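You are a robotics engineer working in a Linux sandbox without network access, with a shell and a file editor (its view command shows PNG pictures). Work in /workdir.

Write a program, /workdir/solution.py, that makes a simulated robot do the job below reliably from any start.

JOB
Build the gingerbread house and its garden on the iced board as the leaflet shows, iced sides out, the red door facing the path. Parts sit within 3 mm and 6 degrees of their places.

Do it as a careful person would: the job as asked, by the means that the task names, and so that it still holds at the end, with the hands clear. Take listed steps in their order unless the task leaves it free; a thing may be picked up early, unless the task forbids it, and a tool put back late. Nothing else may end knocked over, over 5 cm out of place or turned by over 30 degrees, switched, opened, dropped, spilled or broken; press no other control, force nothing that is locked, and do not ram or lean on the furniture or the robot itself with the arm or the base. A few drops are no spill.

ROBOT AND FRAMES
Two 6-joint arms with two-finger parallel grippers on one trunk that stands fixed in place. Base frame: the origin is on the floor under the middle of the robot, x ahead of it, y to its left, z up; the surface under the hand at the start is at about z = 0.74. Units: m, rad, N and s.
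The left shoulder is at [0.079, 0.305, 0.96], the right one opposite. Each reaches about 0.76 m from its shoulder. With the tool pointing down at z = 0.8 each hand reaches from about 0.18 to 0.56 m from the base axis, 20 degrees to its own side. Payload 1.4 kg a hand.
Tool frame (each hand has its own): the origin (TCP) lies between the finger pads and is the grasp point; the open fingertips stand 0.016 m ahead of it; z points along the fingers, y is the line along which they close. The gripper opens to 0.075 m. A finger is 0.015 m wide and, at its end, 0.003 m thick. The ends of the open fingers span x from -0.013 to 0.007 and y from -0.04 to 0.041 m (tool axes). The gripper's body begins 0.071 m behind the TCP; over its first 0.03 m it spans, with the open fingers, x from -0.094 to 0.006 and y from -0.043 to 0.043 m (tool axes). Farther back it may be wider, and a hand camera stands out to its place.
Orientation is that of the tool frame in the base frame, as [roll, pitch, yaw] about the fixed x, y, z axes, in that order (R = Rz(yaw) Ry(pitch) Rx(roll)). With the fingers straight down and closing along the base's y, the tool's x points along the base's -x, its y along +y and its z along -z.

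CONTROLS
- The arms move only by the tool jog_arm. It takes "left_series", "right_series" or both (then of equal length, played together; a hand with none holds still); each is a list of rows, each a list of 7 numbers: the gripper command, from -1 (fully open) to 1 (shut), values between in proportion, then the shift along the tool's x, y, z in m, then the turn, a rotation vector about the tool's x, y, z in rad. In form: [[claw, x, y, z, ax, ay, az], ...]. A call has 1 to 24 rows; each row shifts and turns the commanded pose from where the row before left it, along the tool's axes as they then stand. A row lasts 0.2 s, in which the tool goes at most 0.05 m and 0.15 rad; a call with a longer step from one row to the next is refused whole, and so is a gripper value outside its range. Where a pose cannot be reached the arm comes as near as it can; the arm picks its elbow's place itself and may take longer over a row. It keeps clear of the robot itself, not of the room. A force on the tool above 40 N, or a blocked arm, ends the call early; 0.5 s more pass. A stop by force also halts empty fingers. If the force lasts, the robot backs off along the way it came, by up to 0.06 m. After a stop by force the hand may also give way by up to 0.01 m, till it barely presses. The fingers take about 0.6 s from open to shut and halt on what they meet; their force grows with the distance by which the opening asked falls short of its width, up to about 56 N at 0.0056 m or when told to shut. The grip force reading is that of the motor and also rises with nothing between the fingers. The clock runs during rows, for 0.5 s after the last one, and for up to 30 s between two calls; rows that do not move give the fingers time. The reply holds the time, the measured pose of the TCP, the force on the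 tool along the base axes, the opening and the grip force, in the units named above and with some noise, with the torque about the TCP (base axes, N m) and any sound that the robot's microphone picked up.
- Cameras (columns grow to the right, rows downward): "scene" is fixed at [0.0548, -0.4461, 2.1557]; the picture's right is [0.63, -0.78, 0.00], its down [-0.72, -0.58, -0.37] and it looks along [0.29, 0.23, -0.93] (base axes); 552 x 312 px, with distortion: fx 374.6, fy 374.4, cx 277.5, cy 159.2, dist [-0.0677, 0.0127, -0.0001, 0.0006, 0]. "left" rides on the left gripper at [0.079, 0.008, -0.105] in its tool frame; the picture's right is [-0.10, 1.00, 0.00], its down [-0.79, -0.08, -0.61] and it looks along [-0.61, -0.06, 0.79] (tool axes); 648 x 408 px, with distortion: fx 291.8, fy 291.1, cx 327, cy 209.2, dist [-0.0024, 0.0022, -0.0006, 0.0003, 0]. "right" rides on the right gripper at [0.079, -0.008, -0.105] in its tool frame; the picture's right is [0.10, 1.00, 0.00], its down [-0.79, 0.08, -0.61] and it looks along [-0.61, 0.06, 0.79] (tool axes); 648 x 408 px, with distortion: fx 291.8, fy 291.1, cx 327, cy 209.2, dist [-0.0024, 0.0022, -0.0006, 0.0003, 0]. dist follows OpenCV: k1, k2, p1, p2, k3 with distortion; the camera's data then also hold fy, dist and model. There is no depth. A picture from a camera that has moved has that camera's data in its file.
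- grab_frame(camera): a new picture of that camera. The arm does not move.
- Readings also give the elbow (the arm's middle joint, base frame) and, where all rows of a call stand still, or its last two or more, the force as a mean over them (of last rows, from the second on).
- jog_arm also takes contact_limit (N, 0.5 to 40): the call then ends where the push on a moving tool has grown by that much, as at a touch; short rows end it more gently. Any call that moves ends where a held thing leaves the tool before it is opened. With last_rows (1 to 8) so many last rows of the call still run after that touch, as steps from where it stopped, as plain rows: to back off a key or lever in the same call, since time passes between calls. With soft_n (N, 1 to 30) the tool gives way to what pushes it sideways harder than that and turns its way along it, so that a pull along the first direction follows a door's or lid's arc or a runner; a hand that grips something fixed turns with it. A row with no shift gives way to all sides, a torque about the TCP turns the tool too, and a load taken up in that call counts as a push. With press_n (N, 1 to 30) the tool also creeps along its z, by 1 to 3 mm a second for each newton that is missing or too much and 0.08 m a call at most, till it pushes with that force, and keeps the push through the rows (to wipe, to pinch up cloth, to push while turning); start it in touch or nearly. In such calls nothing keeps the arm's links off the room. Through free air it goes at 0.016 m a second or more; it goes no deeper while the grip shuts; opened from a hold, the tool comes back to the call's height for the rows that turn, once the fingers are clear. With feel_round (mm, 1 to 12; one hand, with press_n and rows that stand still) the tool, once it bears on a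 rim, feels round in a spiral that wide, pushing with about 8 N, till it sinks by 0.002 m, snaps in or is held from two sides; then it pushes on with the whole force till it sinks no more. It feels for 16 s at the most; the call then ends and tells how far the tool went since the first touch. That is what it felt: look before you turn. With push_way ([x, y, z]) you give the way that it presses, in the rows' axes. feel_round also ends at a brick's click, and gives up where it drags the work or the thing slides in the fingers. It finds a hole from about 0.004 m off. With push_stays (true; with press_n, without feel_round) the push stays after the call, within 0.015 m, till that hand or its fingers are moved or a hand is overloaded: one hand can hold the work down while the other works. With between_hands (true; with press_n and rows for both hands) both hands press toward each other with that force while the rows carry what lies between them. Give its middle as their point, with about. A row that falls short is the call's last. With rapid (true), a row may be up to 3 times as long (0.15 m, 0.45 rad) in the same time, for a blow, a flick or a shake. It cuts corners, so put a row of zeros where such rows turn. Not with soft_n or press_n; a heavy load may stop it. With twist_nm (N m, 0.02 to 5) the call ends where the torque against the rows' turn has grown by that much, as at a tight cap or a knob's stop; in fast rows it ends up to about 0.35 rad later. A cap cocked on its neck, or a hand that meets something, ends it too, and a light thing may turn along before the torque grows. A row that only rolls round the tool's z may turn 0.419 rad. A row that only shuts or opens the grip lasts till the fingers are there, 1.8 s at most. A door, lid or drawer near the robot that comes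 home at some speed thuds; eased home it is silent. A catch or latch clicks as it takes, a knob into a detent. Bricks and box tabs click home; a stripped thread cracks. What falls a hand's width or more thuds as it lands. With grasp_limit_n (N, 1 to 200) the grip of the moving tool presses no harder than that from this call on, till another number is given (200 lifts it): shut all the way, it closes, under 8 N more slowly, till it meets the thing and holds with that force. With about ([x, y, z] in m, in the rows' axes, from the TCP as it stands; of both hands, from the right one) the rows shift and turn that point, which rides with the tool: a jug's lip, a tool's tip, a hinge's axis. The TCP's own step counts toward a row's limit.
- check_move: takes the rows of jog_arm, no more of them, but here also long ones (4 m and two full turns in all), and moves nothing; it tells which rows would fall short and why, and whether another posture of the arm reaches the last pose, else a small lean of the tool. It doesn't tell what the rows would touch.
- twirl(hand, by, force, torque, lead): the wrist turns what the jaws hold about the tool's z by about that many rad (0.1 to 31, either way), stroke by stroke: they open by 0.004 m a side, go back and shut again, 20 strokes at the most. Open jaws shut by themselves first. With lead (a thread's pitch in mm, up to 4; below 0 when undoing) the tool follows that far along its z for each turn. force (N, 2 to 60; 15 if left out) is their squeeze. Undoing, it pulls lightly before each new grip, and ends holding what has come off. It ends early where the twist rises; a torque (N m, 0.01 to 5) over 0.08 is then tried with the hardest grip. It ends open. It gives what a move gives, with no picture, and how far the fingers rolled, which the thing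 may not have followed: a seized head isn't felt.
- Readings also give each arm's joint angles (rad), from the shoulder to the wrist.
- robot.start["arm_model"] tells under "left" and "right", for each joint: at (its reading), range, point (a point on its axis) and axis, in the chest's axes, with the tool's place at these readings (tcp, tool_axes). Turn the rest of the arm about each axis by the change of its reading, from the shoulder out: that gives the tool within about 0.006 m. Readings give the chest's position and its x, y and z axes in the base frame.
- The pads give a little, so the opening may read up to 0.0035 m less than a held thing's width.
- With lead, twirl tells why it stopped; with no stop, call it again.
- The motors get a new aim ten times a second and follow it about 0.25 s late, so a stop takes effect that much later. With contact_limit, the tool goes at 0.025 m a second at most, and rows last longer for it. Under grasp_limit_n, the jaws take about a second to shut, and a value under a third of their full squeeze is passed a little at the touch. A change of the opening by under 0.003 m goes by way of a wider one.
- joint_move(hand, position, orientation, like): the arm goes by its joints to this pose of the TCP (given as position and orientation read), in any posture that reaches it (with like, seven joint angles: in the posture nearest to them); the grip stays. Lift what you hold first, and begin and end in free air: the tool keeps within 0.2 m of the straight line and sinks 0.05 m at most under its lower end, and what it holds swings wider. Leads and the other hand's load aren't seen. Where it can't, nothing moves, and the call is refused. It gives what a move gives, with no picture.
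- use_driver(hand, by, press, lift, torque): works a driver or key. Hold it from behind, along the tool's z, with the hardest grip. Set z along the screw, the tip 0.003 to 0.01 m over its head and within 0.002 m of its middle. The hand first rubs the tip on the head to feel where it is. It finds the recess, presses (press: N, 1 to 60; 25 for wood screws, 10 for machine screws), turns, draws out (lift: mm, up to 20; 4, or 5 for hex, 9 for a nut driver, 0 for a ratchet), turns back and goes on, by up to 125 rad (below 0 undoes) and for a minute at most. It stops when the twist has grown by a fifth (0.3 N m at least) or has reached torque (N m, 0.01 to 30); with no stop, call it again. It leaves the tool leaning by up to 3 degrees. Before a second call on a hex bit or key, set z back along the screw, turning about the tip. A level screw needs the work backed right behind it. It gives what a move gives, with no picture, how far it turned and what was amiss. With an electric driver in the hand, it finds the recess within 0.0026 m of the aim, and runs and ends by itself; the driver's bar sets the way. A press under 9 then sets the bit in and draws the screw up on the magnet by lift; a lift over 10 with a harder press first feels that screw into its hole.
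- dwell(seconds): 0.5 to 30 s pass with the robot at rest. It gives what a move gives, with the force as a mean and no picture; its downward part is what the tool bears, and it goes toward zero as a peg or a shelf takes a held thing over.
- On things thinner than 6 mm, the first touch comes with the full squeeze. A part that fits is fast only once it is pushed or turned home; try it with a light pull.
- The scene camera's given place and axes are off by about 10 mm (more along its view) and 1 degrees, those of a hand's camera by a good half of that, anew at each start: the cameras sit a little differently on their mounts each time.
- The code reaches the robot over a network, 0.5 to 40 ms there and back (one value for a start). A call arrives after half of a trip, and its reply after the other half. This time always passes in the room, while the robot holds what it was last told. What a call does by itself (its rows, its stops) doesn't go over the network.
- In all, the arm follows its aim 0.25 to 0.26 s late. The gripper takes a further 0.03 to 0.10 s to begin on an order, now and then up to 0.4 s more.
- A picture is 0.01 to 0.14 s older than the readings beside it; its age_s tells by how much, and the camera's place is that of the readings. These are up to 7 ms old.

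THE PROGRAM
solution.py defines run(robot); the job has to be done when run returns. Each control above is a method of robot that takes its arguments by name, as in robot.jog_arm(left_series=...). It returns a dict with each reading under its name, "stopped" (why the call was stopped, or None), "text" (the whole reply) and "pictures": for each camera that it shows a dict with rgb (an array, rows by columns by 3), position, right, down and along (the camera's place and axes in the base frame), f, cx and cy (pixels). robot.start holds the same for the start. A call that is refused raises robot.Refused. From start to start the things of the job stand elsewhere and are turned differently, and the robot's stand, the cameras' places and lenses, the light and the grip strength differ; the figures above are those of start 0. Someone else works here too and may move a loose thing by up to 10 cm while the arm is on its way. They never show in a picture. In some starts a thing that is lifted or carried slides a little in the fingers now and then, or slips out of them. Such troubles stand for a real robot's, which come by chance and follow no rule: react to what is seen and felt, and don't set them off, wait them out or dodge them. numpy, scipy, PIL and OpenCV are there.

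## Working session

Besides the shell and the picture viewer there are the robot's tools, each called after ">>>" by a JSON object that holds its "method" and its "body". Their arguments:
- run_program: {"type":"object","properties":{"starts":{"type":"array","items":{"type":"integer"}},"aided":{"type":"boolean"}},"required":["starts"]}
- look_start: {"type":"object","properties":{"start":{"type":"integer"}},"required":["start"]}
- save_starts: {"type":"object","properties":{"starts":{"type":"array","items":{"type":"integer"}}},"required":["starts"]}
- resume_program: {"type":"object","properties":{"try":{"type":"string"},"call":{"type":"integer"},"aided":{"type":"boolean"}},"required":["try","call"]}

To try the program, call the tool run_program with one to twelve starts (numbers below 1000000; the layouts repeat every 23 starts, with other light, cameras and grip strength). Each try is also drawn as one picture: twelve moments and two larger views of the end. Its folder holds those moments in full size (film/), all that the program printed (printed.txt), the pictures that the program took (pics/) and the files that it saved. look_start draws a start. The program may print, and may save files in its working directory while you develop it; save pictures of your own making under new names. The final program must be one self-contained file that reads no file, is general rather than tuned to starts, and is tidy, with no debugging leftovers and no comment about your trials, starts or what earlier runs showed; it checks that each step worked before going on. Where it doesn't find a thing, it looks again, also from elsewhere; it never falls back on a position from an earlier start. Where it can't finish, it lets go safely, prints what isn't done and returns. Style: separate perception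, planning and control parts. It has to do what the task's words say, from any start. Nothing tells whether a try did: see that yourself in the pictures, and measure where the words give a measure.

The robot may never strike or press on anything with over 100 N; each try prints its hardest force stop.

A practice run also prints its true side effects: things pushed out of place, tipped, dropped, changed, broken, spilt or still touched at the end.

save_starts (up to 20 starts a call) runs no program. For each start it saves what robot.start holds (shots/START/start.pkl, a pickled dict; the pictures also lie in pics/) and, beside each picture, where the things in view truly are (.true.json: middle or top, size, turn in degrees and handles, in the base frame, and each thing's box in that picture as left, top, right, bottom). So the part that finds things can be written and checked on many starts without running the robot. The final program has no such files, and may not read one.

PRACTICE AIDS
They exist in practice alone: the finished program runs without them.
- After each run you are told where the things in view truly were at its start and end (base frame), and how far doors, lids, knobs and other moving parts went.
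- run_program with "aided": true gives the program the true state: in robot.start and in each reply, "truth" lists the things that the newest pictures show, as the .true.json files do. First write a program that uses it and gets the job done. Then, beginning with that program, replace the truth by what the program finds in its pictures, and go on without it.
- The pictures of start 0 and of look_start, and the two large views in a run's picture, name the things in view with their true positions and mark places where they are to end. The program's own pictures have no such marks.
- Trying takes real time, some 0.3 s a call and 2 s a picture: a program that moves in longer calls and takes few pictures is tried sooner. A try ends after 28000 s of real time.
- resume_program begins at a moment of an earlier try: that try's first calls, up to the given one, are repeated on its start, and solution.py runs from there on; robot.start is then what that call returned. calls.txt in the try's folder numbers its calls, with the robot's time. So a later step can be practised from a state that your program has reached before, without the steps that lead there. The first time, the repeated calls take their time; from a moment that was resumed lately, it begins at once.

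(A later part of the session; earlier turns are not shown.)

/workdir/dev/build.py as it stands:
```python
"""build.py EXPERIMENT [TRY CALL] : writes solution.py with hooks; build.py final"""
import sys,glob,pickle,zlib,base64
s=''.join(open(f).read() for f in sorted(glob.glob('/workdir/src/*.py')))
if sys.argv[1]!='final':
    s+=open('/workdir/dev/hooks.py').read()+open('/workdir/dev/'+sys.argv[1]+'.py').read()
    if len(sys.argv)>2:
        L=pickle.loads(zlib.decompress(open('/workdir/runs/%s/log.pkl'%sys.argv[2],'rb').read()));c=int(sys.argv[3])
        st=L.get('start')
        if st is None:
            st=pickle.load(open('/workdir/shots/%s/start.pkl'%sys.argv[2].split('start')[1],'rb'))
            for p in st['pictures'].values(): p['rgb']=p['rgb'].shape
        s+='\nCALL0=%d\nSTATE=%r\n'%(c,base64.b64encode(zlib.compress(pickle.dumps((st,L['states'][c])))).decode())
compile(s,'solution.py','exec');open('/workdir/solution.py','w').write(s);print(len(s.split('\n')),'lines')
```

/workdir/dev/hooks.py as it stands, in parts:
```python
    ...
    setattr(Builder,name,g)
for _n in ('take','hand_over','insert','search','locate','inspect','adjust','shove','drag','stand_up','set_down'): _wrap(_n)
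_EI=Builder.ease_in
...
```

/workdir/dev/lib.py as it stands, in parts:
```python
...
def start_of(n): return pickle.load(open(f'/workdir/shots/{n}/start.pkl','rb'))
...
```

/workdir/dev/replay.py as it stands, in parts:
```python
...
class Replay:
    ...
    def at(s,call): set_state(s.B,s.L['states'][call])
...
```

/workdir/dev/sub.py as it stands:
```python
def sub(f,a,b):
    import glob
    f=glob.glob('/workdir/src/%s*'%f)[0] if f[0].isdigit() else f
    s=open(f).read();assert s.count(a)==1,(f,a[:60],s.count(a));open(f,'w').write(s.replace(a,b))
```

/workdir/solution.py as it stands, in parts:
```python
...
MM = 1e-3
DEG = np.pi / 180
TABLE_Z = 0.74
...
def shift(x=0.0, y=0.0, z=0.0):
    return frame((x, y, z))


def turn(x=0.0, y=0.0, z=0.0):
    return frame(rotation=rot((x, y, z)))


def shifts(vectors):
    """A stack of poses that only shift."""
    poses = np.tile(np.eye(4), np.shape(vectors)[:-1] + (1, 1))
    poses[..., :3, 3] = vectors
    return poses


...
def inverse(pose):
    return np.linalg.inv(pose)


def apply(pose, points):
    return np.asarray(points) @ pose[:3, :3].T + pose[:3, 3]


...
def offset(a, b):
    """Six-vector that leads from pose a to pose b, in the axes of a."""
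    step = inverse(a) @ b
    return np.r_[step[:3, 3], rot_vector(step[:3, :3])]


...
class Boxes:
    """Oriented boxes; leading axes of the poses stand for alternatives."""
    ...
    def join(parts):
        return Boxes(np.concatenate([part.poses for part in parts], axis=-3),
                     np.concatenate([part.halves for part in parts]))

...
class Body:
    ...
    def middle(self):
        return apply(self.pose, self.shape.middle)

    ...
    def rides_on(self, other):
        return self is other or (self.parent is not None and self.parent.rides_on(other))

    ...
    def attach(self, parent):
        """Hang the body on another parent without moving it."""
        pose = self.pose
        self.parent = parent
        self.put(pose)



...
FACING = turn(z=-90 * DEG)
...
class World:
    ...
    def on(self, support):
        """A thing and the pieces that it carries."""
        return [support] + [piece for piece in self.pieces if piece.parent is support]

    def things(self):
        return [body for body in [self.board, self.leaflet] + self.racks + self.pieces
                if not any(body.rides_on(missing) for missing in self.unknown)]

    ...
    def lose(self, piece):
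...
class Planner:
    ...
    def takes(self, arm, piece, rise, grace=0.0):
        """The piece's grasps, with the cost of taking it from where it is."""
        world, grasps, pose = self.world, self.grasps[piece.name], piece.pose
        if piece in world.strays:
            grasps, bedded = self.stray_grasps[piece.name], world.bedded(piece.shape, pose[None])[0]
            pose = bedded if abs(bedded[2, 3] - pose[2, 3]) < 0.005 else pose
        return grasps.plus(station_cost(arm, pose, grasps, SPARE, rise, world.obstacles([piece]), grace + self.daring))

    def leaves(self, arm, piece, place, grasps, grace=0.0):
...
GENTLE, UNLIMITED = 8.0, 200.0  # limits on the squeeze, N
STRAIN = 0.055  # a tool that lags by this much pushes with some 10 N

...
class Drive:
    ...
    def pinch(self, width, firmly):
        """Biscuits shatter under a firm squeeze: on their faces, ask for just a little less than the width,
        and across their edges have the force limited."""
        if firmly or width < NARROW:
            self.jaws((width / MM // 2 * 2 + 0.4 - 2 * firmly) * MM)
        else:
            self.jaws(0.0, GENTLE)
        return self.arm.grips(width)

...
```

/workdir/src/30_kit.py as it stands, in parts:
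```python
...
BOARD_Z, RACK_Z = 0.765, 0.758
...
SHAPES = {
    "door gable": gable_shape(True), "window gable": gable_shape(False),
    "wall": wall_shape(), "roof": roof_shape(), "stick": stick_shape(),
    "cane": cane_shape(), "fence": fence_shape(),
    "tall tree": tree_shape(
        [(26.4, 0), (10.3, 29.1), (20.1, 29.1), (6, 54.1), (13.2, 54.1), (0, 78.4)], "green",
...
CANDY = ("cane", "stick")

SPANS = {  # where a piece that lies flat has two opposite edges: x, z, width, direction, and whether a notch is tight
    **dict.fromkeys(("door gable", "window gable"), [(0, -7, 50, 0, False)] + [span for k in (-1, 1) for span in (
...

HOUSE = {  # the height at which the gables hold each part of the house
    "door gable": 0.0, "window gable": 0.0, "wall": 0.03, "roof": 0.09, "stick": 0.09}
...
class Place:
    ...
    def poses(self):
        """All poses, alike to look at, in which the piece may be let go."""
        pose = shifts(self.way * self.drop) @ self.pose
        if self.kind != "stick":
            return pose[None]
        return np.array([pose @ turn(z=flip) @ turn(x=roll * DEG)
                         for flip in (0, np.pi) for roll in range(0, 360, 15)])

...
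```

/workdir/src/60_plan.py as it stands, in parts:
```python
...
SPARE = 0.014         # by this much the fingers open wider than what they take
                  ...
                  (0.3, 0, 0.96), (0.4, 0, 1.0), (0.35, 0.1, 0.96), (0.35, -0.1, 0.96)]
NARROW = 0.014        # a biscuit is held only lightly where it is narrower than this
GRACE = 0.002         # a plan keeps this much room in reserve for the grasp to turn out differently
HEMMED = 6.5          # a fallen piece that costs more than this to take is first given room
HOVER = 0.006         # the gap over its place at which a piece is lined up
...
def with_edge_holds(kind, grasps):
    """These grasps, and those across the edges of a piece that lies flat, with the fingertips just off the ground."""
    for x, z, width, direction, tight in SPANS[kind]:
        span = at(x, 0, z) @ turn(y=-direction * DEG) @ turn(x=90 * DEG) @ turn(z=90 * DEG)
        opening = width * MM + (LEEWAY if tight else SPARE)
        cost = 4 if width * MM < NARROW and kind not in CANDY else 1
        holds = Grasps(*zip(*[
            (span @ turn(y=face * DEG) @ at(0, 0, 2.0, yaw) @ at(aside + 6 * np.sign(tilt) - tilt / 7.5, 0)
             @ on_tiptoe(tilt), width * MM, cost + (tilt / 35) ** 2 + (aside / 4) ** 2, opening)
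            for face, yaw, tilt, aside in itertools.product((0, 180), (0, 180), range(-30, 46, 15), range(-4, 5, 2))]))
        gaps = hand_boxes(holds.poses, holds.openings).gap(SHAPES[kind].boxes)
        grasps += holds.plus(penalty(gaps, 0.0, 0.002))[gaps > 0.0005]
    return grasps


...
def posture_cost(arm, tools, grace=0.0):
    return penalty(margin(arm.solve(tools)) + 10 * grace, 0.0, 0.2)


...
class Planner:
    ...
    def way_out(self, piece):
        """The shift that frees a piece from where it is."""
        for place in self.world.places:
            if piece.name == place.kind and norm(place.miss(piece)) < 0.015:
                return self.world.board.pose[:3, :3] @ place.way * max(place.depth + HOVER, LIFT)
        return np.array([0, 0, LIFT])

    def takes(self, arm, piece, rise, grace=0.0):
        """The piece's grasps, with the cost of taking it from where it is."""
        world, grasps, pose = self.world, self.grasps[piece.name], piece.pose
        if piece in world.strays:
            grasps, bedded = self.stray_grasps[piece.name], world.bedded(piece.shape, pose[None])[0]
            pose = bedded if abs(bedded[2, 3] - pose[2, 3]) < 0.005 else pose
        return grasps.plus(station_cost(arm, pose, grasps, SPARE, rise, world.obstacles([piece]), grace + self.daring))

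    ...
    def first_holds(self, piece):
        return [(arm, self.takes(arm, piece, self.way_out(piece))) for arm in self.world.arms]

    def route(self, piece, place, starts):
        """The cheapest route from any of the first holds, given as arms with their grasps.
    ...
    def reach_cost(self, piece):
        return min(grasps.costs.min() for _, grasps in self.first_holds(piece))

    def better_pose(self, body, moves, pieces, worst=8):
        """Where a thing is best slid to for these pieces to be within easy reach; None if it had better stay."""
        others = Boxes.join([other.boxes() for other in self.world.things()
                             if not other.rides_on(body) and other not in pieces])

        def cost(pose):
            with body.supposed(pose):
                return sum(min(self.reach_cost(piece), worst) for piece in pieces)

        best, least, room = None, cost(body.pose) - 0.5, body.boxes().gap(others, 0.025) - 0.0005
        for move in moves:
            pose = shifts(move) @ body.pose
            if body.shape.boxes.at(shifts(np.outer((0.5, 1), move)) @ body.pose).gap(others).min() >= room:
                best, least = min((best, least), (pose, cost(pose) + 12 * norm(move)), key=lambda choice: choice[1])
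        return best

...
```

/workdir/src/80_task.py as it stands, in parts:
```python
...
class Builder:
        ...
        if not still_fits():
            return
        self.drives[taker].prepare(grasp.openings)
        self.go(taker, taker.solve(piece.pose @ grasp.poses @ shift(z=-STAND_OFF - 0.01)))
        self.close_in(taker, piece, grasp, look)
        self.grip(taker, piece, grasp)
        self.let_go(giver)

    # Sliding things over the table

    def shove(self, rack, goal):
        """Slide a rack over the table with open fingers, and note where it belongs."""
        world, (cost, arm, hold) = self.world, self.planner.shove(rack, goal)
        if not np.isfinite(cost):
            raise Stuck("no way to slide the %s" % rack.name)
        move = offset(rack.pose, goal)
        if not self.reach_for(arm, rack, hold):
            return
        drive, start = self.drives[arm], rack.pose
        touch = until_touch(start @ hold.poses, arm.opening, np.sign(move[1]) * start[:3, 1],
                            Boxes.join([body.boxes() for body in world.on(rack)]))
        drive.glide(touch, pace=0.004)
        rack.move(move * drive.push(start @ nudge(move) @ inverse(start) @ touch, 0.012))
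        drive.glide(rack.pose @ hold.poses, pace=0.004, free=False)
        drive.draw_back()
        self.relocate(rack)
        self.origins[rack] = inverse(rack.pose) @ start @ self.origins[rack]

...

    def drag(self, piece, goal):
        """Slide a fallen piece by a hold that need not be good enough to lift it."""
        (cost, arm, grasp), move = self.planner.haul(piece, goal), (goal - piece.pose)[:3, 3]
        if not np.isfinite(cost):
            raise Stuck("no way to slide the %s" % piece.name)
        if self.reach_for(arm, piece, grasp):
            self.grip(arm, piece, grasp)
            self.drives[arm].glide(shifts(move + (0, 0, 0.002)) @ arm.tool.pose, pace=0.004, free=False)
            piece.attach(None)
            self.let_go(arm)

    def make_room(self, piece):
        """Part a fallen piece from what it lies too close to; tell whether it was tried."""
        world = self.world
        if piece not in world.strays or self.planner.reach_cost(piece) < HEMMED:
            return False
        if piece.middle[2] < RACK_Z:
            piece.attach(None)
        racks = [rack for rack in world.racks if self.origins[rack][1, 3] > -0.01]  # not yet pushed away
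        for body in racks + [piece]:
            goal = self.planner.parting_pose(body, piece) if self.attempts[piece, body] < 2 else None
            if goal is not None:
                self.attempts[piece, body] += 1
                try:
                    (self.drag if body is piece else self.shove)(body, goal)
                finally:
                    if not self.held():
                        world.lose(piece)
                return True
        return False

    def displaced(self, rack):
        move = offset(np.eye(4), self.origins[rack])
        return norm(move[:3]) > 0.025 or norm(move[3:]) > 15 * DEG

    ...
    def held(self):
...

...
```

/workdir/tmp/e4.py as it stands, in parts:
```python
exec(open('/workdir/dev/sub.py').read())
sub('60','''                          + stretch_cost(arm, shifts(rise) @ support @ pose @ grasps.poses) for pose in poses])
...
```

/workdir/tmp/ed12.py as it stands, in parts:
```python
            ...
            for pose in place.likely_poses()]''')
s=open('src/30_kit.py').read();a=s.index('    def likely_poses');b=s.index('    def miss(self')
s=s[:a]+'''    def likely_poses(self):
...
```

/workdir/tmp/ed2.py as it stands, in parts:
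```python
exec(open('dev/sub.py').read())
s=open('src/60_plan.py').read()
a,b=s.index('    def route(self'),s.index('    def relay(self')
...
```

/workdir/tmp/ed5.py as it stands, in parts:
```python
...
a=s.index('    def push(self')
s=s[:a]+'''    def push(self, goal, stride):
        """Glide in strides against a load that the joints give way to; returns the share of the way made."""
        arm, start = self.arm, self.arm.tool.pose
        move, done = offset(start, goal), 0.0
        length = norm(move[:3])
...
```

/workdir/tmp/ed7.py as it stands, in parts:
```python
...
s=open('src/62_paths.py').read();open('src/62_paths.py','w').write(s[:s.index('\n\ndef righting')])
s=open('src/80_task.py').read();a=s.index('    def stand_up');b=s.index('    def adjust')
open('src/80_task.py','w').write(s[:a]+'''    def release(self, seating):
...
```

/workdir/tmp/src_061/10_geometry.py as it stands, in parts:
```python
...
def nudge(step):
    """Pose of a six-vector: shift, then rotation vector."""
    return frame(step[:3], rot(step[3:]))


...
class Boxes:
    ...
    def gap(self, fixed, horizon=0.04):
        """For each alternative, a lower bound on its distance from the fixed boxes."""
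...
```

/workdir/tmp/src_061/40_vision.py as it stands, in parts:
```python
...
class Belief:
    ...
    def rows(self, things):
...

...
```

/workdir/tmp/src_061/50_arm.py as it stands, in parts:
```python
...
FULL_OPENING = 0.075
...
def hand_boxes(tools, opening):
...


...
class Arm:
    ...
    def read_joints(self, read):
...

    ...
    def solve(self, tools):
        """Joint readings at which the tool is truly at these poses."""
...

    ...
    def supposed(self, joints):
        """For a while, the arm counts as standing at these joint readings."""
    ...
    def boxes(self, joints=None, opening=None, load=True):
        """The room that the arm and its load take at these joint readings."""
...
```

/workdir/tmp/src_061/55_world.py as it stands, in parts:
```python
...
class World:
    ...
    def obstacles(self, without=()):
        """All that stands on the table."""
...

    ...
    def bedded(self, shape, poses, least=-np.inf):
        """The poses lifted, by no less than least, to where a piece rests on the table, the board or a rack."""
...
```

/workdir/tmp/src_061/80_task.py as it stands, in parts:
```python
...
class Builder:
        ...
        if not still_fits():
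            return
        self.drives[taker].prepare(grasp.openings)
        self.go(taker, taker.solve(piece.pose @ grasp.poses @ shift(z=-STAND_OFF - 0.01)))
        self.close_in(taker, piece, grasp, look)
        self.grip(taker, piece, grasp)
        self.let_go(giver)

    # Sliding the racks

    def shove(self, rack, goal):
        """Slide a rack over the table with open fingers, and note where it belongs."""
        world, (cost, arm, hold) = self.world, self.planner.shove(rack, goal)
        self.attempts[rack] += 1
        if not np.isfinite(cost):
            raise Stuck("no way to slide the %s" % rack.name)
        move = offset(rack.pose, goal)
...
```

```bash
cd /workdir; sed -n 1,40p dev/replay.py | cut -c1-200; sed -n '/^def find_path/,/^def /p' src/62_paths.py; grep -n "'wall', 11\|wall" runs/056_start2/notes.txt | head -5; grep -A6 "take.*w11 .*50" runs/05[679]_*/notes.txt | grep -E "pinch|Trying|crash|RESULT|SLID|FAILED" | cut -c6-130 | head -50
```

```text
"""Offline: restore a run's fit and draw it.  exec(open('dev/replay.py').read()); R=Replay('025')"""
exec(open('/workdir/dev/lib.py').read())
sys.path.insert(0,'/workdir/dev')
import zlib
from pic import pics_of
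_h=open('/workdir/dev/hooks.py').read()
exec(_h[_h.index('def all_bodies'):_h.index('def mark')])
_PL=[]
class Replay:
    def __init__(s,run):
        s.dir,s.L,s.P=pics_of(run);st=copy.deepcopy(s.L['start'])
        for c,p in st['pictures'].items():
            f=s.dir+'/pics/000_%s.png'%c
            p['rgb']=cv2.imread(f)[:,:,::-1].copy() if _g.glob(f) else np.zeros(p['rgb'],np.uint8)
        class R: start=st
        s.B=Builder(R);s.W=s.B.world
    def reply(s,call): return s.L['log'][call-1-s.L['call0']][2]
    def view(s,call,cam=None):
        W=s.W
        if call==0:
            cam=cam or 'scene';p=s.B.start['pictures'][cam]
        else:
            name,kw,k=s.L['log'][call-1-s.L['call0']];cam=kw['camera']
            p=dict(k['pictures'][cam],rgb=cv2.imread(s.P[call])[:,:,::-1].copy())
        return View(p,{'scene':W.overhead,'left':W.arms[0].camera,'right':W.arms[1].camera}[cam],W.bodies())
    def at(s,call): set_state(s.B,s.L['states'][call])
    def before_fit(s,i):
        f=s.L['fits'][i];S=dict(f['state']);c=S['cov']
        if c.ndim==1:
            n=int((np.sqrt(8*len(c)+1)-1)/2);M=np.zeros((n,n));M[np.triu_indices(n)]=c;S['cov']=M+M.T-np.diag(M.diagonal())
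        set_state(s.B,S);L=all_bodies(s.W)
        return [s.view(*v) for v in f['views']],[L[k] for k in f['wanted']],f['stages']
    def fit(s,i):
        V,wanted,stages=s.before_fit(i);F=Fit(s.W.belief,V,wanted,stages);F.accept();return F
def crop(I,box,scale=1):
    x0,y0,x1,y1=[int(v*scale) for v in box];return I[y0:y1,x0:x1]
def photo(v):
    I=np.clip(v.photo,0,255).astype(np.uint8)[:,:,::-1];return np.ascontiguousarray(I[::-1,::-1] if v.size[0]>600 else I)
def outline(v,s=4,bodies=None):
    """photo enlarged, with the model's face borders"""
def find_path(world, arm, goal, least_gap=0.003):
    """Postures to pass on the way to the goal, with as little time near things as can be; or None."""
    obstacles, ends = world.around(arm), np.array([arm.joints, goal])
    end_gaps, end_points = arm.boxes(ends).gap(obstacles), arm.frames(ends)[-1][:, :3, 3]
    leaving, arriving = ([tuple(posture) for posture in [end] + detours(arm, end)] for end in ends)
    halfways = [REST, (ends[0] + REST) / 2, (goal + REST) / 2] + [np.r_[end[0], REST[1:5], goal[5]] for end in ends]

    @functools.lru_cache(maxsize=None)
    def risk(a, b):
        line = joint_line(np.array(a), np.array(b), 0.035)
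        gaps, tools = arm.boxes(line).gap(obstacles), arm.frames(line)[-1]
        travelled = np.linalg.norm(tools[:, None, :3, 3] - end_points, axis=2)
        wanted = np.minimum((end_gaps - 0.3 * np.abs(end_gaps) + 0.05 * travelled).min(axis=1), 0.008)
        if np.any(gaps < np.minimum(wanted, least_gap)):
            return np.inf
        steps = np.linalg.norm(np.diff(tools[:, :3] @ HAND_SPOTS.T, axis=0), axis=1).max(axis=1)
        danger = 60 * (np.exp(-np.maximum(gaps, 0) / 0.008) - np.exp(-5))
        if arm.held:
            danger += 0.4 * height_cost(tools)
        return steps @ (danger[1:] + danger[:-1]) + 20 * np.any(gaps < wanted)

    trails = []
    for first, last, halfway in itertools.product(leaving, arriving, [None] + halfways):
        trail = [first, last] if halfway is None else [first, tuple(halfway), last]
        length = np.abs(np.diff([leaving[0]] + trail + [arriving[0]], axis=0)).max(axis=1)
        trails.append((risk(leaving[0], first) + risk(last, arriving[0]) + np.sum(length + 0.1 * (length > 0)), trail))
    least, best = np.inf, None
    for cost, trail in sorted(trails):
        if cost + 0.2 >= least:
            break
        for a, b in zip(trail, trail[1:]):
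            cost += risk(a, b) if cost < least else 0
        if cost < least:
            least, best = cost, [np.array(posture) for posture in trail + [arriving[0]]]
    return best


def looking_at(arm, point, distances, off_centre):
20:== call 177 t=298 real=401 left wall
25:DROP call 214 wall from [0.42 0.04 0.96] 
27: > 214 search wall 
28:FOUND call 218 wall at [0.46 0.01 0.77] ny 1.00 on board stray
33:Trying again: the left hand missed the wall.
056_start10/notes.txt-  !! call 339 heard: crash
056_start10/notes.txt-   339 pinch right 11.0 -> 5.0 mm 11.5 N
056_start10/notes.txt-Trying again: the right hand missed the wall.
056_start10/notes.txt-   422 pinch right 11.0 -> 0.2 mm 9.4 N
056_start10/notes.txt-Trying again: the right hand missed the wall.
056_start10/notes.txt-FAILED right wall
056_start2/notes.txt-  !! call 231 heard: crash
056_start2/notes.txt-   234 pinch left 11.0 -> 0.3 mm 43.9 N
056_start2/notes.txt-Trying again: the left hand missed the wall.
```

```bash
cd /workdir; cat > tmp/r2.py <<'E'
exec(open('/workdir/dev/replay.py').read())
for run in ('062_start143','062_start139'):
    R=Replay(run);W=R.W
    for c in sorted(R.L['states']):
        R.at(c);arm=next((a for a in W.arms if a.held and a.held.name=='wall'),None)
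        if arm: break
    log=R.L['log'];k=next(i for i in range(c,c+5) if arm.name+'_series' in log[i][1]);rows=log[k][1][arm.name+'_series']
    cmd=R.B.drives[arm].command;obs=W.obstacles();p=arm.held;out=[]
    for r in [[0]*7]+rows[:16]:
        cmd=cmd@nudge(np.array(r[1:],float));q=arm.read_joints(cmd) if out else arm.joints
        with arm.supposed(q-(R.B.drives[arm].droop if out else 0)): out.append('%s g%.0f'%(np.round(p.middle*1e3).astype(int),p.boxes().gap(obs)*1e3))
    print(run,c,k+1,*out,sep=' | ')
E
python3 tmp/r2.py; grep -c . /dev/null; grep -H -B3 "slipped" runs/05[48]_*/notes.txt runs/060_*/notes.txt runs/05[0-3]_*/notes.txt runs/04[89]_*/notes.txt 2>/dev/null | grep -E "take|hand_over|slipped" | cut -c6-140 | head -20; grep -l slipped runs/054_*/printed.txt
```

```text
062_start143 | 139 | 141 | [438 401 798] g10 | [431 397 813] g26 | [423 394 832] g34 | [413 392 851] g40 | [407 390 861] g40 | [421 383 856] g29 | [432 371 857] g26 | [443 357 858] g27 | [454 343 860] g29 | [464 329 861] g29 | [473 314 863] g29 | [482 299 865] g28 | [489 284 867] g25 | [497 269 869] g23 | [503 254 871] g21 | [509 239 872] g21 | [514 224 874] g21
062_start139 | 163 | 164 | [449 360 796] g9 | [442 356 811] g23 | [435 354 830] g26 | [424 352 854] g27 | [411 350 877] g40 | [396 348 901] g40 | [383 347 919] g40 | [376 346 928] g40 | [394 338 924] g40 | [413 322 924] g40 | [434 301 924] g40 | [453 280 923] g40 | [470 259 922] g40 | [485 236 919] g40 | [498 214 917] g40 | [509 191 913] g40 | [519 167 910] g40
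0
060_start133/notes.txt:Trying again: a piece has slipped out of the fingers.
048_start35/notes.txt- > take 0.7 l(w8 8,59 z-9+0-5 y+0-10+0 c0.3)
048_start35/notes.txt:Trying again: a piece has slipped out of the fingers.
048_start49/notes.txt- > hand_over 105.1 l(w11 27,0 z-10+0+0 y+0-3+10 c100.8)
048_start49/notes.txt:Trying again: a piece has slipped out of the fingers.
runs/054_start108/printed.txt
runs/054_start111/printed.txt
```

```bash
cd /workdir; python3 - <<'E'
exec(open('dev/sub.py').read())
s=open('src/30_kit.py').read();a=s.index('SPANS = {');b=s.index('HOUSE = {')
s=s[:a]+'''# Where a piece that lies flat has two opposite edges: x, z, width, direction, whether a notch is tight, and a cost.
# A big panel is apt to break when it is squeezed across its width.
SPANS = {
    **dict.fromkeys(("door gable", "window gable"), [(0, -7, 50, 0, False, 7)] + [span for k in (-1, 1) for span in (
        (52.45 * k, 42, 10.7, 0, True, 1), (26.9 * k, 91.5, 12.7, -45 * k, False, 3))]),
    "wall": [(50.4 * k, z, 11, 0, True, 1) for k in (-1, 1) for z in (6, 19)] + [
        (x, 29, 58, 90, False, 7) for x in (-27, -14, 0, 14, 27)],
    "roof": [(53.65 * k, 57.4, 16.7, 0, True, 1) for k in (-1, 1)],
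    "tall tree": [(0, -7, 16, 0, False, 1), (0, 1, 52.8, 0, False, 1), (0, 29.5, 40.2, 0, False, 1)],
    "small tree": [(0, -7, 16, 0, False, 1), (0, 1, 41.4, 0, False, 1), (0, 22, 31.8, 0, False, 1)],
    "fence": [(0, 12, 60, 0, False, 1), (0, -7, 36, 0, False, 1)],
    "cane": [(0, z, 7.7, 0, False, 1) for z in (0, 12, 24, 36)], "stick": []}

'''+s[b:];open('src/30_kit.py','w').write(s)
sub('60','for x, z, width, direction, tight in SPANS','for x, z, width, direction, tight, cost in SPANS')
sub('60','''        cost = 4 if width * MM < NARROW and kind not in CANDY else 1
''','')
sub('60','''NARROW = 0.014        # a biscuit is held only lightly where it is narrower than this
''','')
sub('60','HEMMED = 6.5 ','HEMMED = 7.5 ')
sub('70','''STRAIN = 0.055''','''NARROW = 0.014  # up to this width, the squeeze is set by the opening that is asked for
STRAIN = 0.055''')
sub('70','''on their faces, ask for just a little less than the width,
        and across their edges have the force limited."""''','''where they are narrow, ask for just a little less than the width,
        and elsewhere have the force limited."""''')
s=open('src/60_plan.py').read()
a=s.index('    def better_pose(');b=s.index('    def shove(self, rack, goal):')
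s=s[:a]+'''    def better_pose(self, rack, moves, pieces, worst):
        """Where a rack is best slid to for these pieces to be within easy reach; None if it had better stay."""
        others = Boxes.join([body.boxes() for body in self.world.things()
                             if not body.rides_on(rack) and body not in pieces])

        def cost(pose):
            with rack.supposed(pose):
                return sum(min(self.reach_cost(piece), worst) for piece in pieces)

        best, least, room = None, cost(rack.pose) - 0.5, rack.boxes().gap(others, 0.025)
        for distance, aside in moves:
            pose = rack.pose @ shift(aside * distance, -distance)
            if rack.shape.boxes.at(pose).gap(others) >= room and cost(pose) + 12 * abs(distance) < least:
                best, least = pose, cost(pose) + 12 * abs(distance)
        return best

    def nearer_pose(self, rack):
        moves = itertools.product((0.03, 0.05, 0.07, 0.09, 0.11), (-0.35, 0, 0.35))
        return self.better_pose(rack, moves, self.world.on(rack)[1:], 8)

    def parting_pose(self, rack, piece):
        """Where a rack is slid to for the fingers to get at a piece that has fallen beside it, if that helps."""
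        side = np.sign(apply(inverse(rack.pose), piece.middle)[1])
        return self.better_pose(rack, [(0.03 * side, 0)], [piece], 2 * HEMMED)

'''+s[b:]
open('src/60_plan.py','w').write(s)
s=open('src/80_task.py').read()
a=s.index('    def drag(');b=s.index('    def displaced(')
s=s[:a]+'''    def make_room(self, piece):
        """Slide a rack away from a fallen piece that lies too close to it; tell whether it was tried."""
        world = self.world
        if piece not in world.strays or self.planner.reach_cost(piece) < HEMMED:
            return False
        if piece.middle[2] < RACK_Z:
            piece.attach(None)
        for rack in world.racks:
            pushed_away = self.origins[rack][1, 3] < -0.01
            goal = None if pushed_away or self.attempts[piece, rack] > 1 else self.planner.parting_pose(rack, piece)
            if goal is not None:
                self.attempts[piece, rack] += 1
                try:
                    self.shove(rack, goal)
                finally:
                    world.lose(piece)
                return True
        return False

'''+s[b:]
s=s.replace('# Sliding things over the table','# Sliding the racks')
open('src/80_task.py','w').write(s)
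E
sed -i "s/'shove','drag','stand_up'/'shove','stand_up'/" dev/hooks.py
cat > tmp/r1.py <<'E'
exec(open('/workdir/dev/replay.py').read())
# real found poses of fallen pieces: what would be done now
for run in ('062_start6','062_start7','062_start14','062_start22','062_start146'):
    R=Replay(run);W=R.W;B=R.B;P=B.planner;names=[p.name for p in W.pieces]
    for c in [int(x) for x in __import__('re').findall(r'FOUND call (\d+) (?:wall|\w+ gable)',open(R.dir+'/notes.txt').read())]:
        R.at(c)
        for p in [p for p in W.strays if p.name!='stick' and abs(p.pose[2,1])>0.5][:1]:
            pl=next(q for q in W.places if q.kind==p.name and q.piece is None);t=time.time()
            rc=P.reach_cost(p);goal=[P.parting_pose(r,p) for r in W.racks] if rc>HEMMED else [None]
            r=P.route(p,pl,P.first_holds(p))
            print(run,c,p.name,'reach %.1f'%rc,'part',[None if g is None else np.round(offset(k.pose,g)[:2]*1e3) for k,g in zip(W.racks,goal)],'route %.1f'%r.cost,[(a.name[0],round(float(g.widths)*1e3)) for a,g in r.holds],'%.0fs'%(time.time()-t))
st=start_of(sorted(int(x.split('/')[-1]) for x in _g.glob('/workdir/shots/*'))[0])
for n,(b,r,g,w) in {146:((0.505,0),(0.45,0.351,-85),(0.424,-0.332,-86),(0.336,0.419,-83,1)),
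  139:((0.505,-0.05),(0.506,0.30,-83),(0.53,-0.384,-86),(0.385,0.355,-72,-1)),143:((0.505,0),(0.523,0.363,-62),(0.55,-0.322,-101),(0.40,0.32,-80,1))}.items():
    W=World(st);P=Planner(W);W.unknown=[]
    W.board.local=shift(*b,BOARD_Z)@FACING
    for rack,q in zip(W.racks,(r,g)): rack.local=shift(q[0],q[1],RACK_Z)@turn(z=q[2]*DEG)
    W.leaflet.local=shift(0.72,b[1],TABLE_Z)@FACING@turn(x=-27*DEG)
    for p,pl in ((W.pieces[1],W.places[0]),(W.pieces[0],W.places[1])): p.parent=W.board;p.local=pl.pose;pl.piece=p
    p=W.pieces[4];p.parent=None;p.local=shift(w[0],w[1],TABLE_Z+0.00335)@turn(z=w[2]*DEG)@turn(x=90*DEG*w[3])@shifts(-p.shape.middle);W.strays.add(p)
    r=P.route(p,W.places[2],P.first_holds(p))
    print(n,'gap %.4f'%p.boxes().gap(W.racks[0].boxes()),'reach %.1f'%P.reach_cost(p),'route %.1f'%r.cost,[(a.name[0],round(float(g.widths)*1e3)) for a,g in r.holds],P.nearer_pose(W.racks[0]) is None)
E
python3 tmp/r1.py; python3 dev/build.py final; awk 'length>122' solution.py; grep -n "NARROW\|CANDY" solution.py | cut -c1-110; diff <(cat tmp/src_061/80_task.py) src/80_task.py
```

```text
062_start6 41 wall reach inf part [None, None] route inf [] 0s
062_start6 86 wall reach inf part [None, None] route inf [] 0s
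062_start6 96 wall reach 3.3 part [None] route 8.0 [('l', 11), ('r', 7)] 0s
062_start6 198 wall reach 4.0 part [None] route 8.7 [('l', 11), ('r', 7)] 0s
062_start6 309 door gable reach 3.8 part [None] route 8.3 [('l', 11), ('r', 7)] 0s
062_start6 326 door gable reach 3.6 part [None] route 8.1 [('l', 11), ('r', 7)] 0s
062_start6 343 door gable reach 3.8 part [None] route 8.2 [('l', 11), ('r', 7)] 0s
062_start7 40 wall reach 4.0 part [None] route 11.2 [('l', 11), ('r', 7)] 0s
062_start7 66 wall reach 3.7 part [None] route 8.9 [('l', 11), ('r', 7)] 0s
062_start14 45 wall reach inf part [array([-0., 30.]), None] route inf [] 1s
062_start14 78 wall reach 3.4 part [None] route 8.0 [('l', 11), ('r', 7)] 1s
062_start22 115 window gable reach 13.7 part [array([  0., -30.]), None] route 18.9 [('l', 13), ('r', 7)] 3s
062_start146 82 window gable reach 4.6 part [None] route 9.3 [('l', 11), ('r', 7)] 1s
146 gap 0.0017 reach 5.0 route 16.7 [('l', 11), ('r', 7)] True
139 gap -0.0007 reach inf route inf [] True
143 gap 0.0089 reach 4.9 route 16.1 [('l', 11), ('r', 7)] True
3244 lines
578:CANDY = ("cane", "stick")
2268:                piece.name not in CANDY and piece not in world.strays)
2449:NARROW = 0.014  # up to this width, the squeeze is set by the opening that is asked for
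2583:        if firmly or width < NARROW:
2827:        if not drive.pinch(grasp.widths, piece.name in CANDY):
296d295
<         self.attempts[rack] += 1
317a317
>                 self.attempts[rack] += 1
321a322,340
>     def make_room(self, piece):
>         """Slide a rack away from a fallen piece that lies too close to it; tell whether it was tried."""
>         world = self.world
>         if piece not in world.strays or self.planner.reach_cost(piece) < HEMMED:
>             return False
>         if piece.middle[2] < RACK_Z:
>             piece.attach(None)
>         for rack in world.racks:
>             pushed_away = self.origins[rack][1, 3] < -0.01
>             goal = None if pushed_away or self.attempts[piece, rack] > 1 else self.planner.parting_pose(rack, piece)
>             if goal is not None:
>                 self.attempts[piece, rack] += 1
>                 try:
>                     self.shove(rack, goal)
>                 finally:
>                     world.lose(piece)
>                 return True
>         return False
> 
502c521,522
<         if not self.held() and self.draw_near(self.free_pieces(place)):
---
>         pieces = self.free_pieces(place)
>         if not self.held() and (self.make_room(pieces[0]) or self.draw_near(pieces)):
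```

```bash
cd /workdir; cat > tmp/r3.py <<'E'
exec(open('/workdir/dev/lib.py').read())
st=start_of(sorted(int(x.split('/')[-1]) for x in _g.glob('/workdir/shots/*'))[0])
def scene(b,r,g):
    W=World(st);W.unknown=[]
    W.board.local=shift(*b,BOARD_Z)@FACING
    for rack,q in zip(W.racks,(r,g)): rack.local=shift(q[0],q[1],RACK_Z)@turn(z=q[2]*DEG)
    W.leaflet.local=shift(0.72,b[1],TABLE_Z)@FACING@turn(x=-27*DEG)
    for p,pl in ((W.pieces[1],W.places[0]),(W.pieces[0],W.places[1])): p.parent=W.board;p.local=pl.pose;pl.piece=p
    return W
P=None
for b,r,g in (((0.505,-0.05),(0.506,0.30,-83),(0.53,-0.384,-86)),((0.505,0),(0.45,0.351,-85),(0.424,-0.332,-86)),((0.505,0),(0.40,0.27,-97),(0.424,-0.332,-86))):
  W=scene(b,r,g);P=Planner(W);p=W.pieces[4];p.parent=None;W.strays.add(p);rack=W.racks[0]
  for face in (1,-1):
    for yaw in (0,11,35,90,180):
        for d in np.arange(0.1,0.2,0.001):
            m=apply(rack.pose,(-0.0714,-d,0));p.local=shift(m[0],m[1],TABLE_Z+0.00335)@turn(z=(r[2]+yaw)*DEG)@turn(x=90*DEG*face)@shifts(-p.shape.middle)
            if p.boxes().gap(rack.boxes())>0.0008: break
        rc=P.reach_cost(p);goal=P.parting_pose(rack,p) if rc>HEMMED else None;after=''
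        if goal is not None:
            with rack.supposed(goal): after='-> %.1f'%P.reach_cost(p)
            after+=' shove %.1f'%P.shove(rack,goal)[0]
        print('%d/%d: %.1f %s'%(face,yaw,rc,after),end=' | ')
  print()
E
python3 tmp/r3.py; sed -n '/^def hand_boxes/,/^def /p' src/50_arm.py | head -20
```

```text
1/0: 5.0  | 1/11: 4.9  | 1/35: 4.9  | 1/90: 4.9  | 1/180: 5.0  | -1/0: 10.9  | -1/11: 10.9  | -1/35: 10.8  | -1/90: 13.9 -> 12.2 shove 1.4 | -1/180: 10.9  | 
1/0: 5.0  | 1/11: 4.9  | 1/35: 4.9  | 1/90: 4.9  | 1/180: 5.0  | -1/0: 10.9  | -1/11: 13.8  | -1/35: 11.1  | -1/90: 11.0  | -1/180: 10.9  | 
1/0: inf -> 4.9 shove 1.8 | 1/11: 4.9  | 1/35: 9.6 -> 4.9 shove 1.8 | 1/90: 5.0  | 1/180: inf -> 9.6 shove 1.8 | -1/0: inf  | -1/11: 23.7  | -1/35: 16.3  | -1/90: 11.9 -> 11.0 shove 1.8 | -1/180: inf -> 13.7 shove 1.8 | 
def hand_boxes(tools, opening):
    return Boxes.join([PALM.boxes.at(tools), finger_boxes(tools, opening)])


def read_tool(reading, name):
```

```bash
cd /workdir; cat > tmp/r4.py <<'E'
exec(open('/workdir/tmp/r3.py').read().split('P=None')[0])
W=scene((0.505,0),(0.45,0.351,-85),(0.424,-0.332,-86));P=Planner(W);p=W.pieces[4];p.parent=None;W.strays.add(p)
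for kind,w in (('wall',0.011),('door gable',0.0107),('door gable',0.0127),('roof',0.0167)):
    G=P.stray_grasps[kind];g=G[np.abs(G.widths-w)<1e-5]
    for s in (1,-1):
        m=g.poses[:,1,2]*s>0;print(kind,w,'z along y*%d'%s,m.sum(),np.sort(g.costs[m])[:3], 'gaps',np.sort(hand_boxes(g.poses[m],g.openings[m]).gap(SHAPES[kind].boxes))[-3:]*1e3 if m.any() else '')
b=SHAPES['wall'].boxes;print(np.c_[b.poses[:,:3,3],b.halves]*1e3)
E
python3 tmp/r4.py; grep -n "^def slab" -A6 src/30_kit.py; grep -n "^def finger_boxes" -A8 src/50_arm.py
```

```text
wall 0.011 z along y*1 82 [2.422 2.422 2.723] gaps [0.8 0.8 0.8]
wall 0.011 z along y*-1 82 [2.422 2.422 2.723] gaps [0.8 0.8 0.8]
door gable 0.0107 z along y*1 38 [2.348 2.348 2.348] gaps [1.1 1.1 1.1]
door gable 0.0107 z along y*-1 38 [2.348 2.348 2.348] gaps [1.1 1.1 1.1]
door gable 0.0127 z along y*1 34 [3.429 3.429 3.435] gaps [5.548 5.855 5.855]
door gable 0.0127 z along y*-1 34 [3.429 3.429 3.435] gaps [5.548 5.855 5.855]
roof 0.0167 z along y*1 8 [3.344 3.344 3.344] gaps [1.015 1.015 1.015]
roof 0.0167 z along y*-1 8 [3.344 3.344 3.344] gaps [1.015 1.015 1.015]
[[  0.     0.    44.75  55.9    3.35  13.25]
 [  0.     0.    15.75  35.6    3.35  15.75]
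 [-50.4    0.    15.75   5.5    3.35  15.75]
 [ 50.4    0.    15.75   5.5    3.35  15.75]]
18:def slab(shape, x0, z0, x1, z1, lean=0.0):
19-    shape.block((x0, -THICK / 2, z0), (x1, THICK / 2, z1), lean * DEG)
20-
21-
22-def gable_shape(door):
23-    def on_slope(run, rise):
24-        return (run + rise) * 0.5 ** 0.5, APEX + (rise - run) * 0.5 ** 0.5
63:def finger_boxes(tools, opening):
64-    return Boxes.join([finger.boxes.at(tools @ local) for finger, local in zip(FINGERS, finger_frames(opening))])
65-
66-
67-def hand_boxes(tools, opening):
68-    return Boxes.join([PALM.boxes.at(tools), finger_boxes(tools, opening)])
69-
70-
71-def read_tool(reading, name):
```

```bash
cd /workdir; cat > tmp/r4.py <<'E'
exec(open('/workdir/tmp/r3.py').read().split('P=None')[0])
W=scene((0.505,0),(0.45,0.351,-85),(0.424,-0.332,-86));P=Planner(W);p=W.pieces[4];p.parent=None;W.strays.add(p);arm=W.arms[0]
print(p.shape.middle)
for face in (1,-1):
    p.local=shift(0.33,0.42,TABLE_Z+0.00335)@turn(z=-85*DEG)@turn(x=90*DEG*face)@shifts(-p.shape.middle)
    bed=W.bedded(p.shape,p.pose[None])[0];G=P.takes(arm,p,P.way_out(p));print(face,'ny',p.pose[2,1],'z',p.pose[2,3],bed[2,3])
    for w in (0.011,0.058):
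        m=np.flatnonzero(np.abs(G.widths-w)<1e-5);own=P.stray_grasps['wall'].costs[m];T=bed@G.poses[m]
        pc=posture_cost(arm,T);gap=arm.boxes(arm.solve(T),np.minimum(w+SPARE,FULL_OPENING),load=False).gap(W.obstacles([p]),0.015)
        for i in np.argsort(own+pc)[:3]: print('  ',w,'total %.1f own %.1f posture %.1f gap %.2f'%(G.costs[m[i]],own[i],pc[i],gap[i]*1e3),T[i][:3,2])
        print('   best',G.costs[m].min())
E
python3 tmp/r4.py
```

```text
[ 0.    -0.001  0.029]
1 ny 1.0 z 0.74415 0.7442750001884997
   0.011 total inf own 2.4 posture 0.0 gap -3.33 [ 0.258  0.023 -0.966]
   0.011 total inf own 2.4 posture 0.0 gap -3.33 [ 0.258  0.023 -0.966]
   0.011 total 5.0 own 2.7 posture 0.0 gap 1.41 [ 0.498  0.044 -0.866]
   best 4.966712688480859
   0.058 total inf own 7.0 posture 0.0 gap -5.47 [-0.  0. -1.]
   0.058 total inf own 7.0 posture 0.0 gap -5.47 [-0.  0. -1.]
   0.058 total inf own 7.0 posture 0.0 gap -5.47 [-0.  0. -1.]
   best inf
-1 ny -1.0 z 0.7425499999999999 0.743349999897182
   0.011 total 13.7 own 2.7 posture 0.1 gap 0.48 [ 0.498  0.044 -0.866]
   0.011 total 13.7 own 2.7 posture 0.1 gap 0.48 [ 0.498  0.044 -0.866]
   0.011 total inf own 2.7 posture 0.1 gap 0.48 [ 0.498  0.044 -0.866]
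   best 10.938957986939702
   0.058 total inf own 7.0 posture 0.0 gap -5.47 [ 0.  0. -1.]
   0.058 total inf own 7.0 posture 0.0 gap -5.47 [ 0.  0. -1.]
   0.058 total inf own 7.0 posture 0.0 gap -5.47 [ 0.  0. -1.]
   best inf
```

```bash
cd /workdir; python3 - <<'E'
exec(open('dev/sub.py').read())
sub('60','''            pose = bedded if abs(bedded[2, 3] - pose[2, 3]) < 0.005 else pose
''','''            pose = bedded if abs(bedded[2, 3] - pose[2, 3]) < 0.005 else pose
            pose = shift(z=0.001) @ pose  # the fingertips may all but touch the ground
''')
E
python3 tmp/r3.py; python3 tmp/r1.py | cut -c1-120; python3 dev/build.py final; awk 'length>122' solution.py; python3 -c "import solution"; cp solution.py tmp/final_063.py; rm -rf tmp/src_063; cp -r src tmp/src_063
python3 - <<'E'
import ast,re,collections,builtins
s=open('/workdir/solution.py').read();t=ast.parse(s)
words=collections.Counter(re.findall(r'[A-Za-z_]\w*',s))
print([n.name for n in ast.walk(t) if isinstance(n,(ast.FunctionDef,ast.ClassDef)) and words[n.name]<2],[w for w in words if w.isupper() and words[w]<2])
E
```

```text
1/0: 3.7  | 1/11: 3.5  | 1/35: 3.5  | 1/90: 3.5  | 1/180: 3.8  | -1/0: 4.8  | -1/11: 4.8  | -1/35: 4.8  | -1/90: 4.7  | -1/180: 4.8  | 
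1/0: 3.8  | 1/11: 3.5  | 1/35: 3.5  | 1/90: 3.5  | 1/180: 3.8  | -1/0: 4.8  | -1/11: 4.9  | -1/35: 4.8  | -1/90: 4.8  | -1/180: 4.8  | 
1/0: inf -> 3.5 shove 1.8 | 1/11: 3.5  | 1/35: 8.2 -> 3.5 shove 1.8 | 1/90: 3.6  | 1/180: inf -> 8.1 shove 1.8 | -1/0: inf -> 9.4 shove 1.8 | -1/11: 10.5 -> 9.4 shove 1.8 | -1/35: 9.4  | -1/90: 5.0  | -1/180: inf -> 4.7 shove 1.8 | 
062_start6 41 wall reach inf part [None, None] route inf [] 0s
062_start6 86 wall reach inf part [None, None] route inf [] 0s
062_start6 96 wall reach 3.3 part [None] route 8.0 [('l', 11), ('r', 7)] 0s
062_start6 198 wall reach 3.4 part [None] route 8.2 [('l', 11), ('r', 7)] 0s
062_start6 309 door gable reach 3.2 part [None] route 7.6 [('l', 11), ('r', 7)] 0s
062_start6 326 door gable reach 3.1 part [None] route 7.6 [('l', 11), ('r', 7)] 0s
062_start6 343 door gable reach 3.2 part [None] route 7.6 [('l', 11), ('r', 7)] 0s
062_start7 40 wall reach 3.4 part [None] route 9.0 [('l', 11), ('r', 7)] 0s
062_start7 66 wall reach 3.2 part [None] route 8.1 [('l', 11), ('r', 7)] 0s
062_start14 45 wall reach inf part [array([-0., 30.]), None] route inf [] 1s
062_start14 78 wall reach 3.0 part [None] route 7.6 [('l', 11), ('r', 7)] 1s
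062_start22 115 window gable reach 6.0 part [None] route 10.8 [('l', 13), ('r', 7)] 1s
062_start146 82 window gable reach 3.4 part [None] route 8.0 [('l', 11), ('r', 7)] 1s
146 gap 0.0017 reach 3.8 route 15.5 [('l', 11), ('r', 7)] True
139 gap -0.0007 reach 8.6 route 15.9 [('l', 11), ('r', 7)] True
143 gap 0.0089 reach 3.5 route 14.7 [('l', 11), ('r', 7)] True
3245 lines
['__getitem__', '__add__', '__len__'] ['RGB', 'CV_32FC1', 'INTER_CUBIC', 'BORDER_CONSTANT']
```

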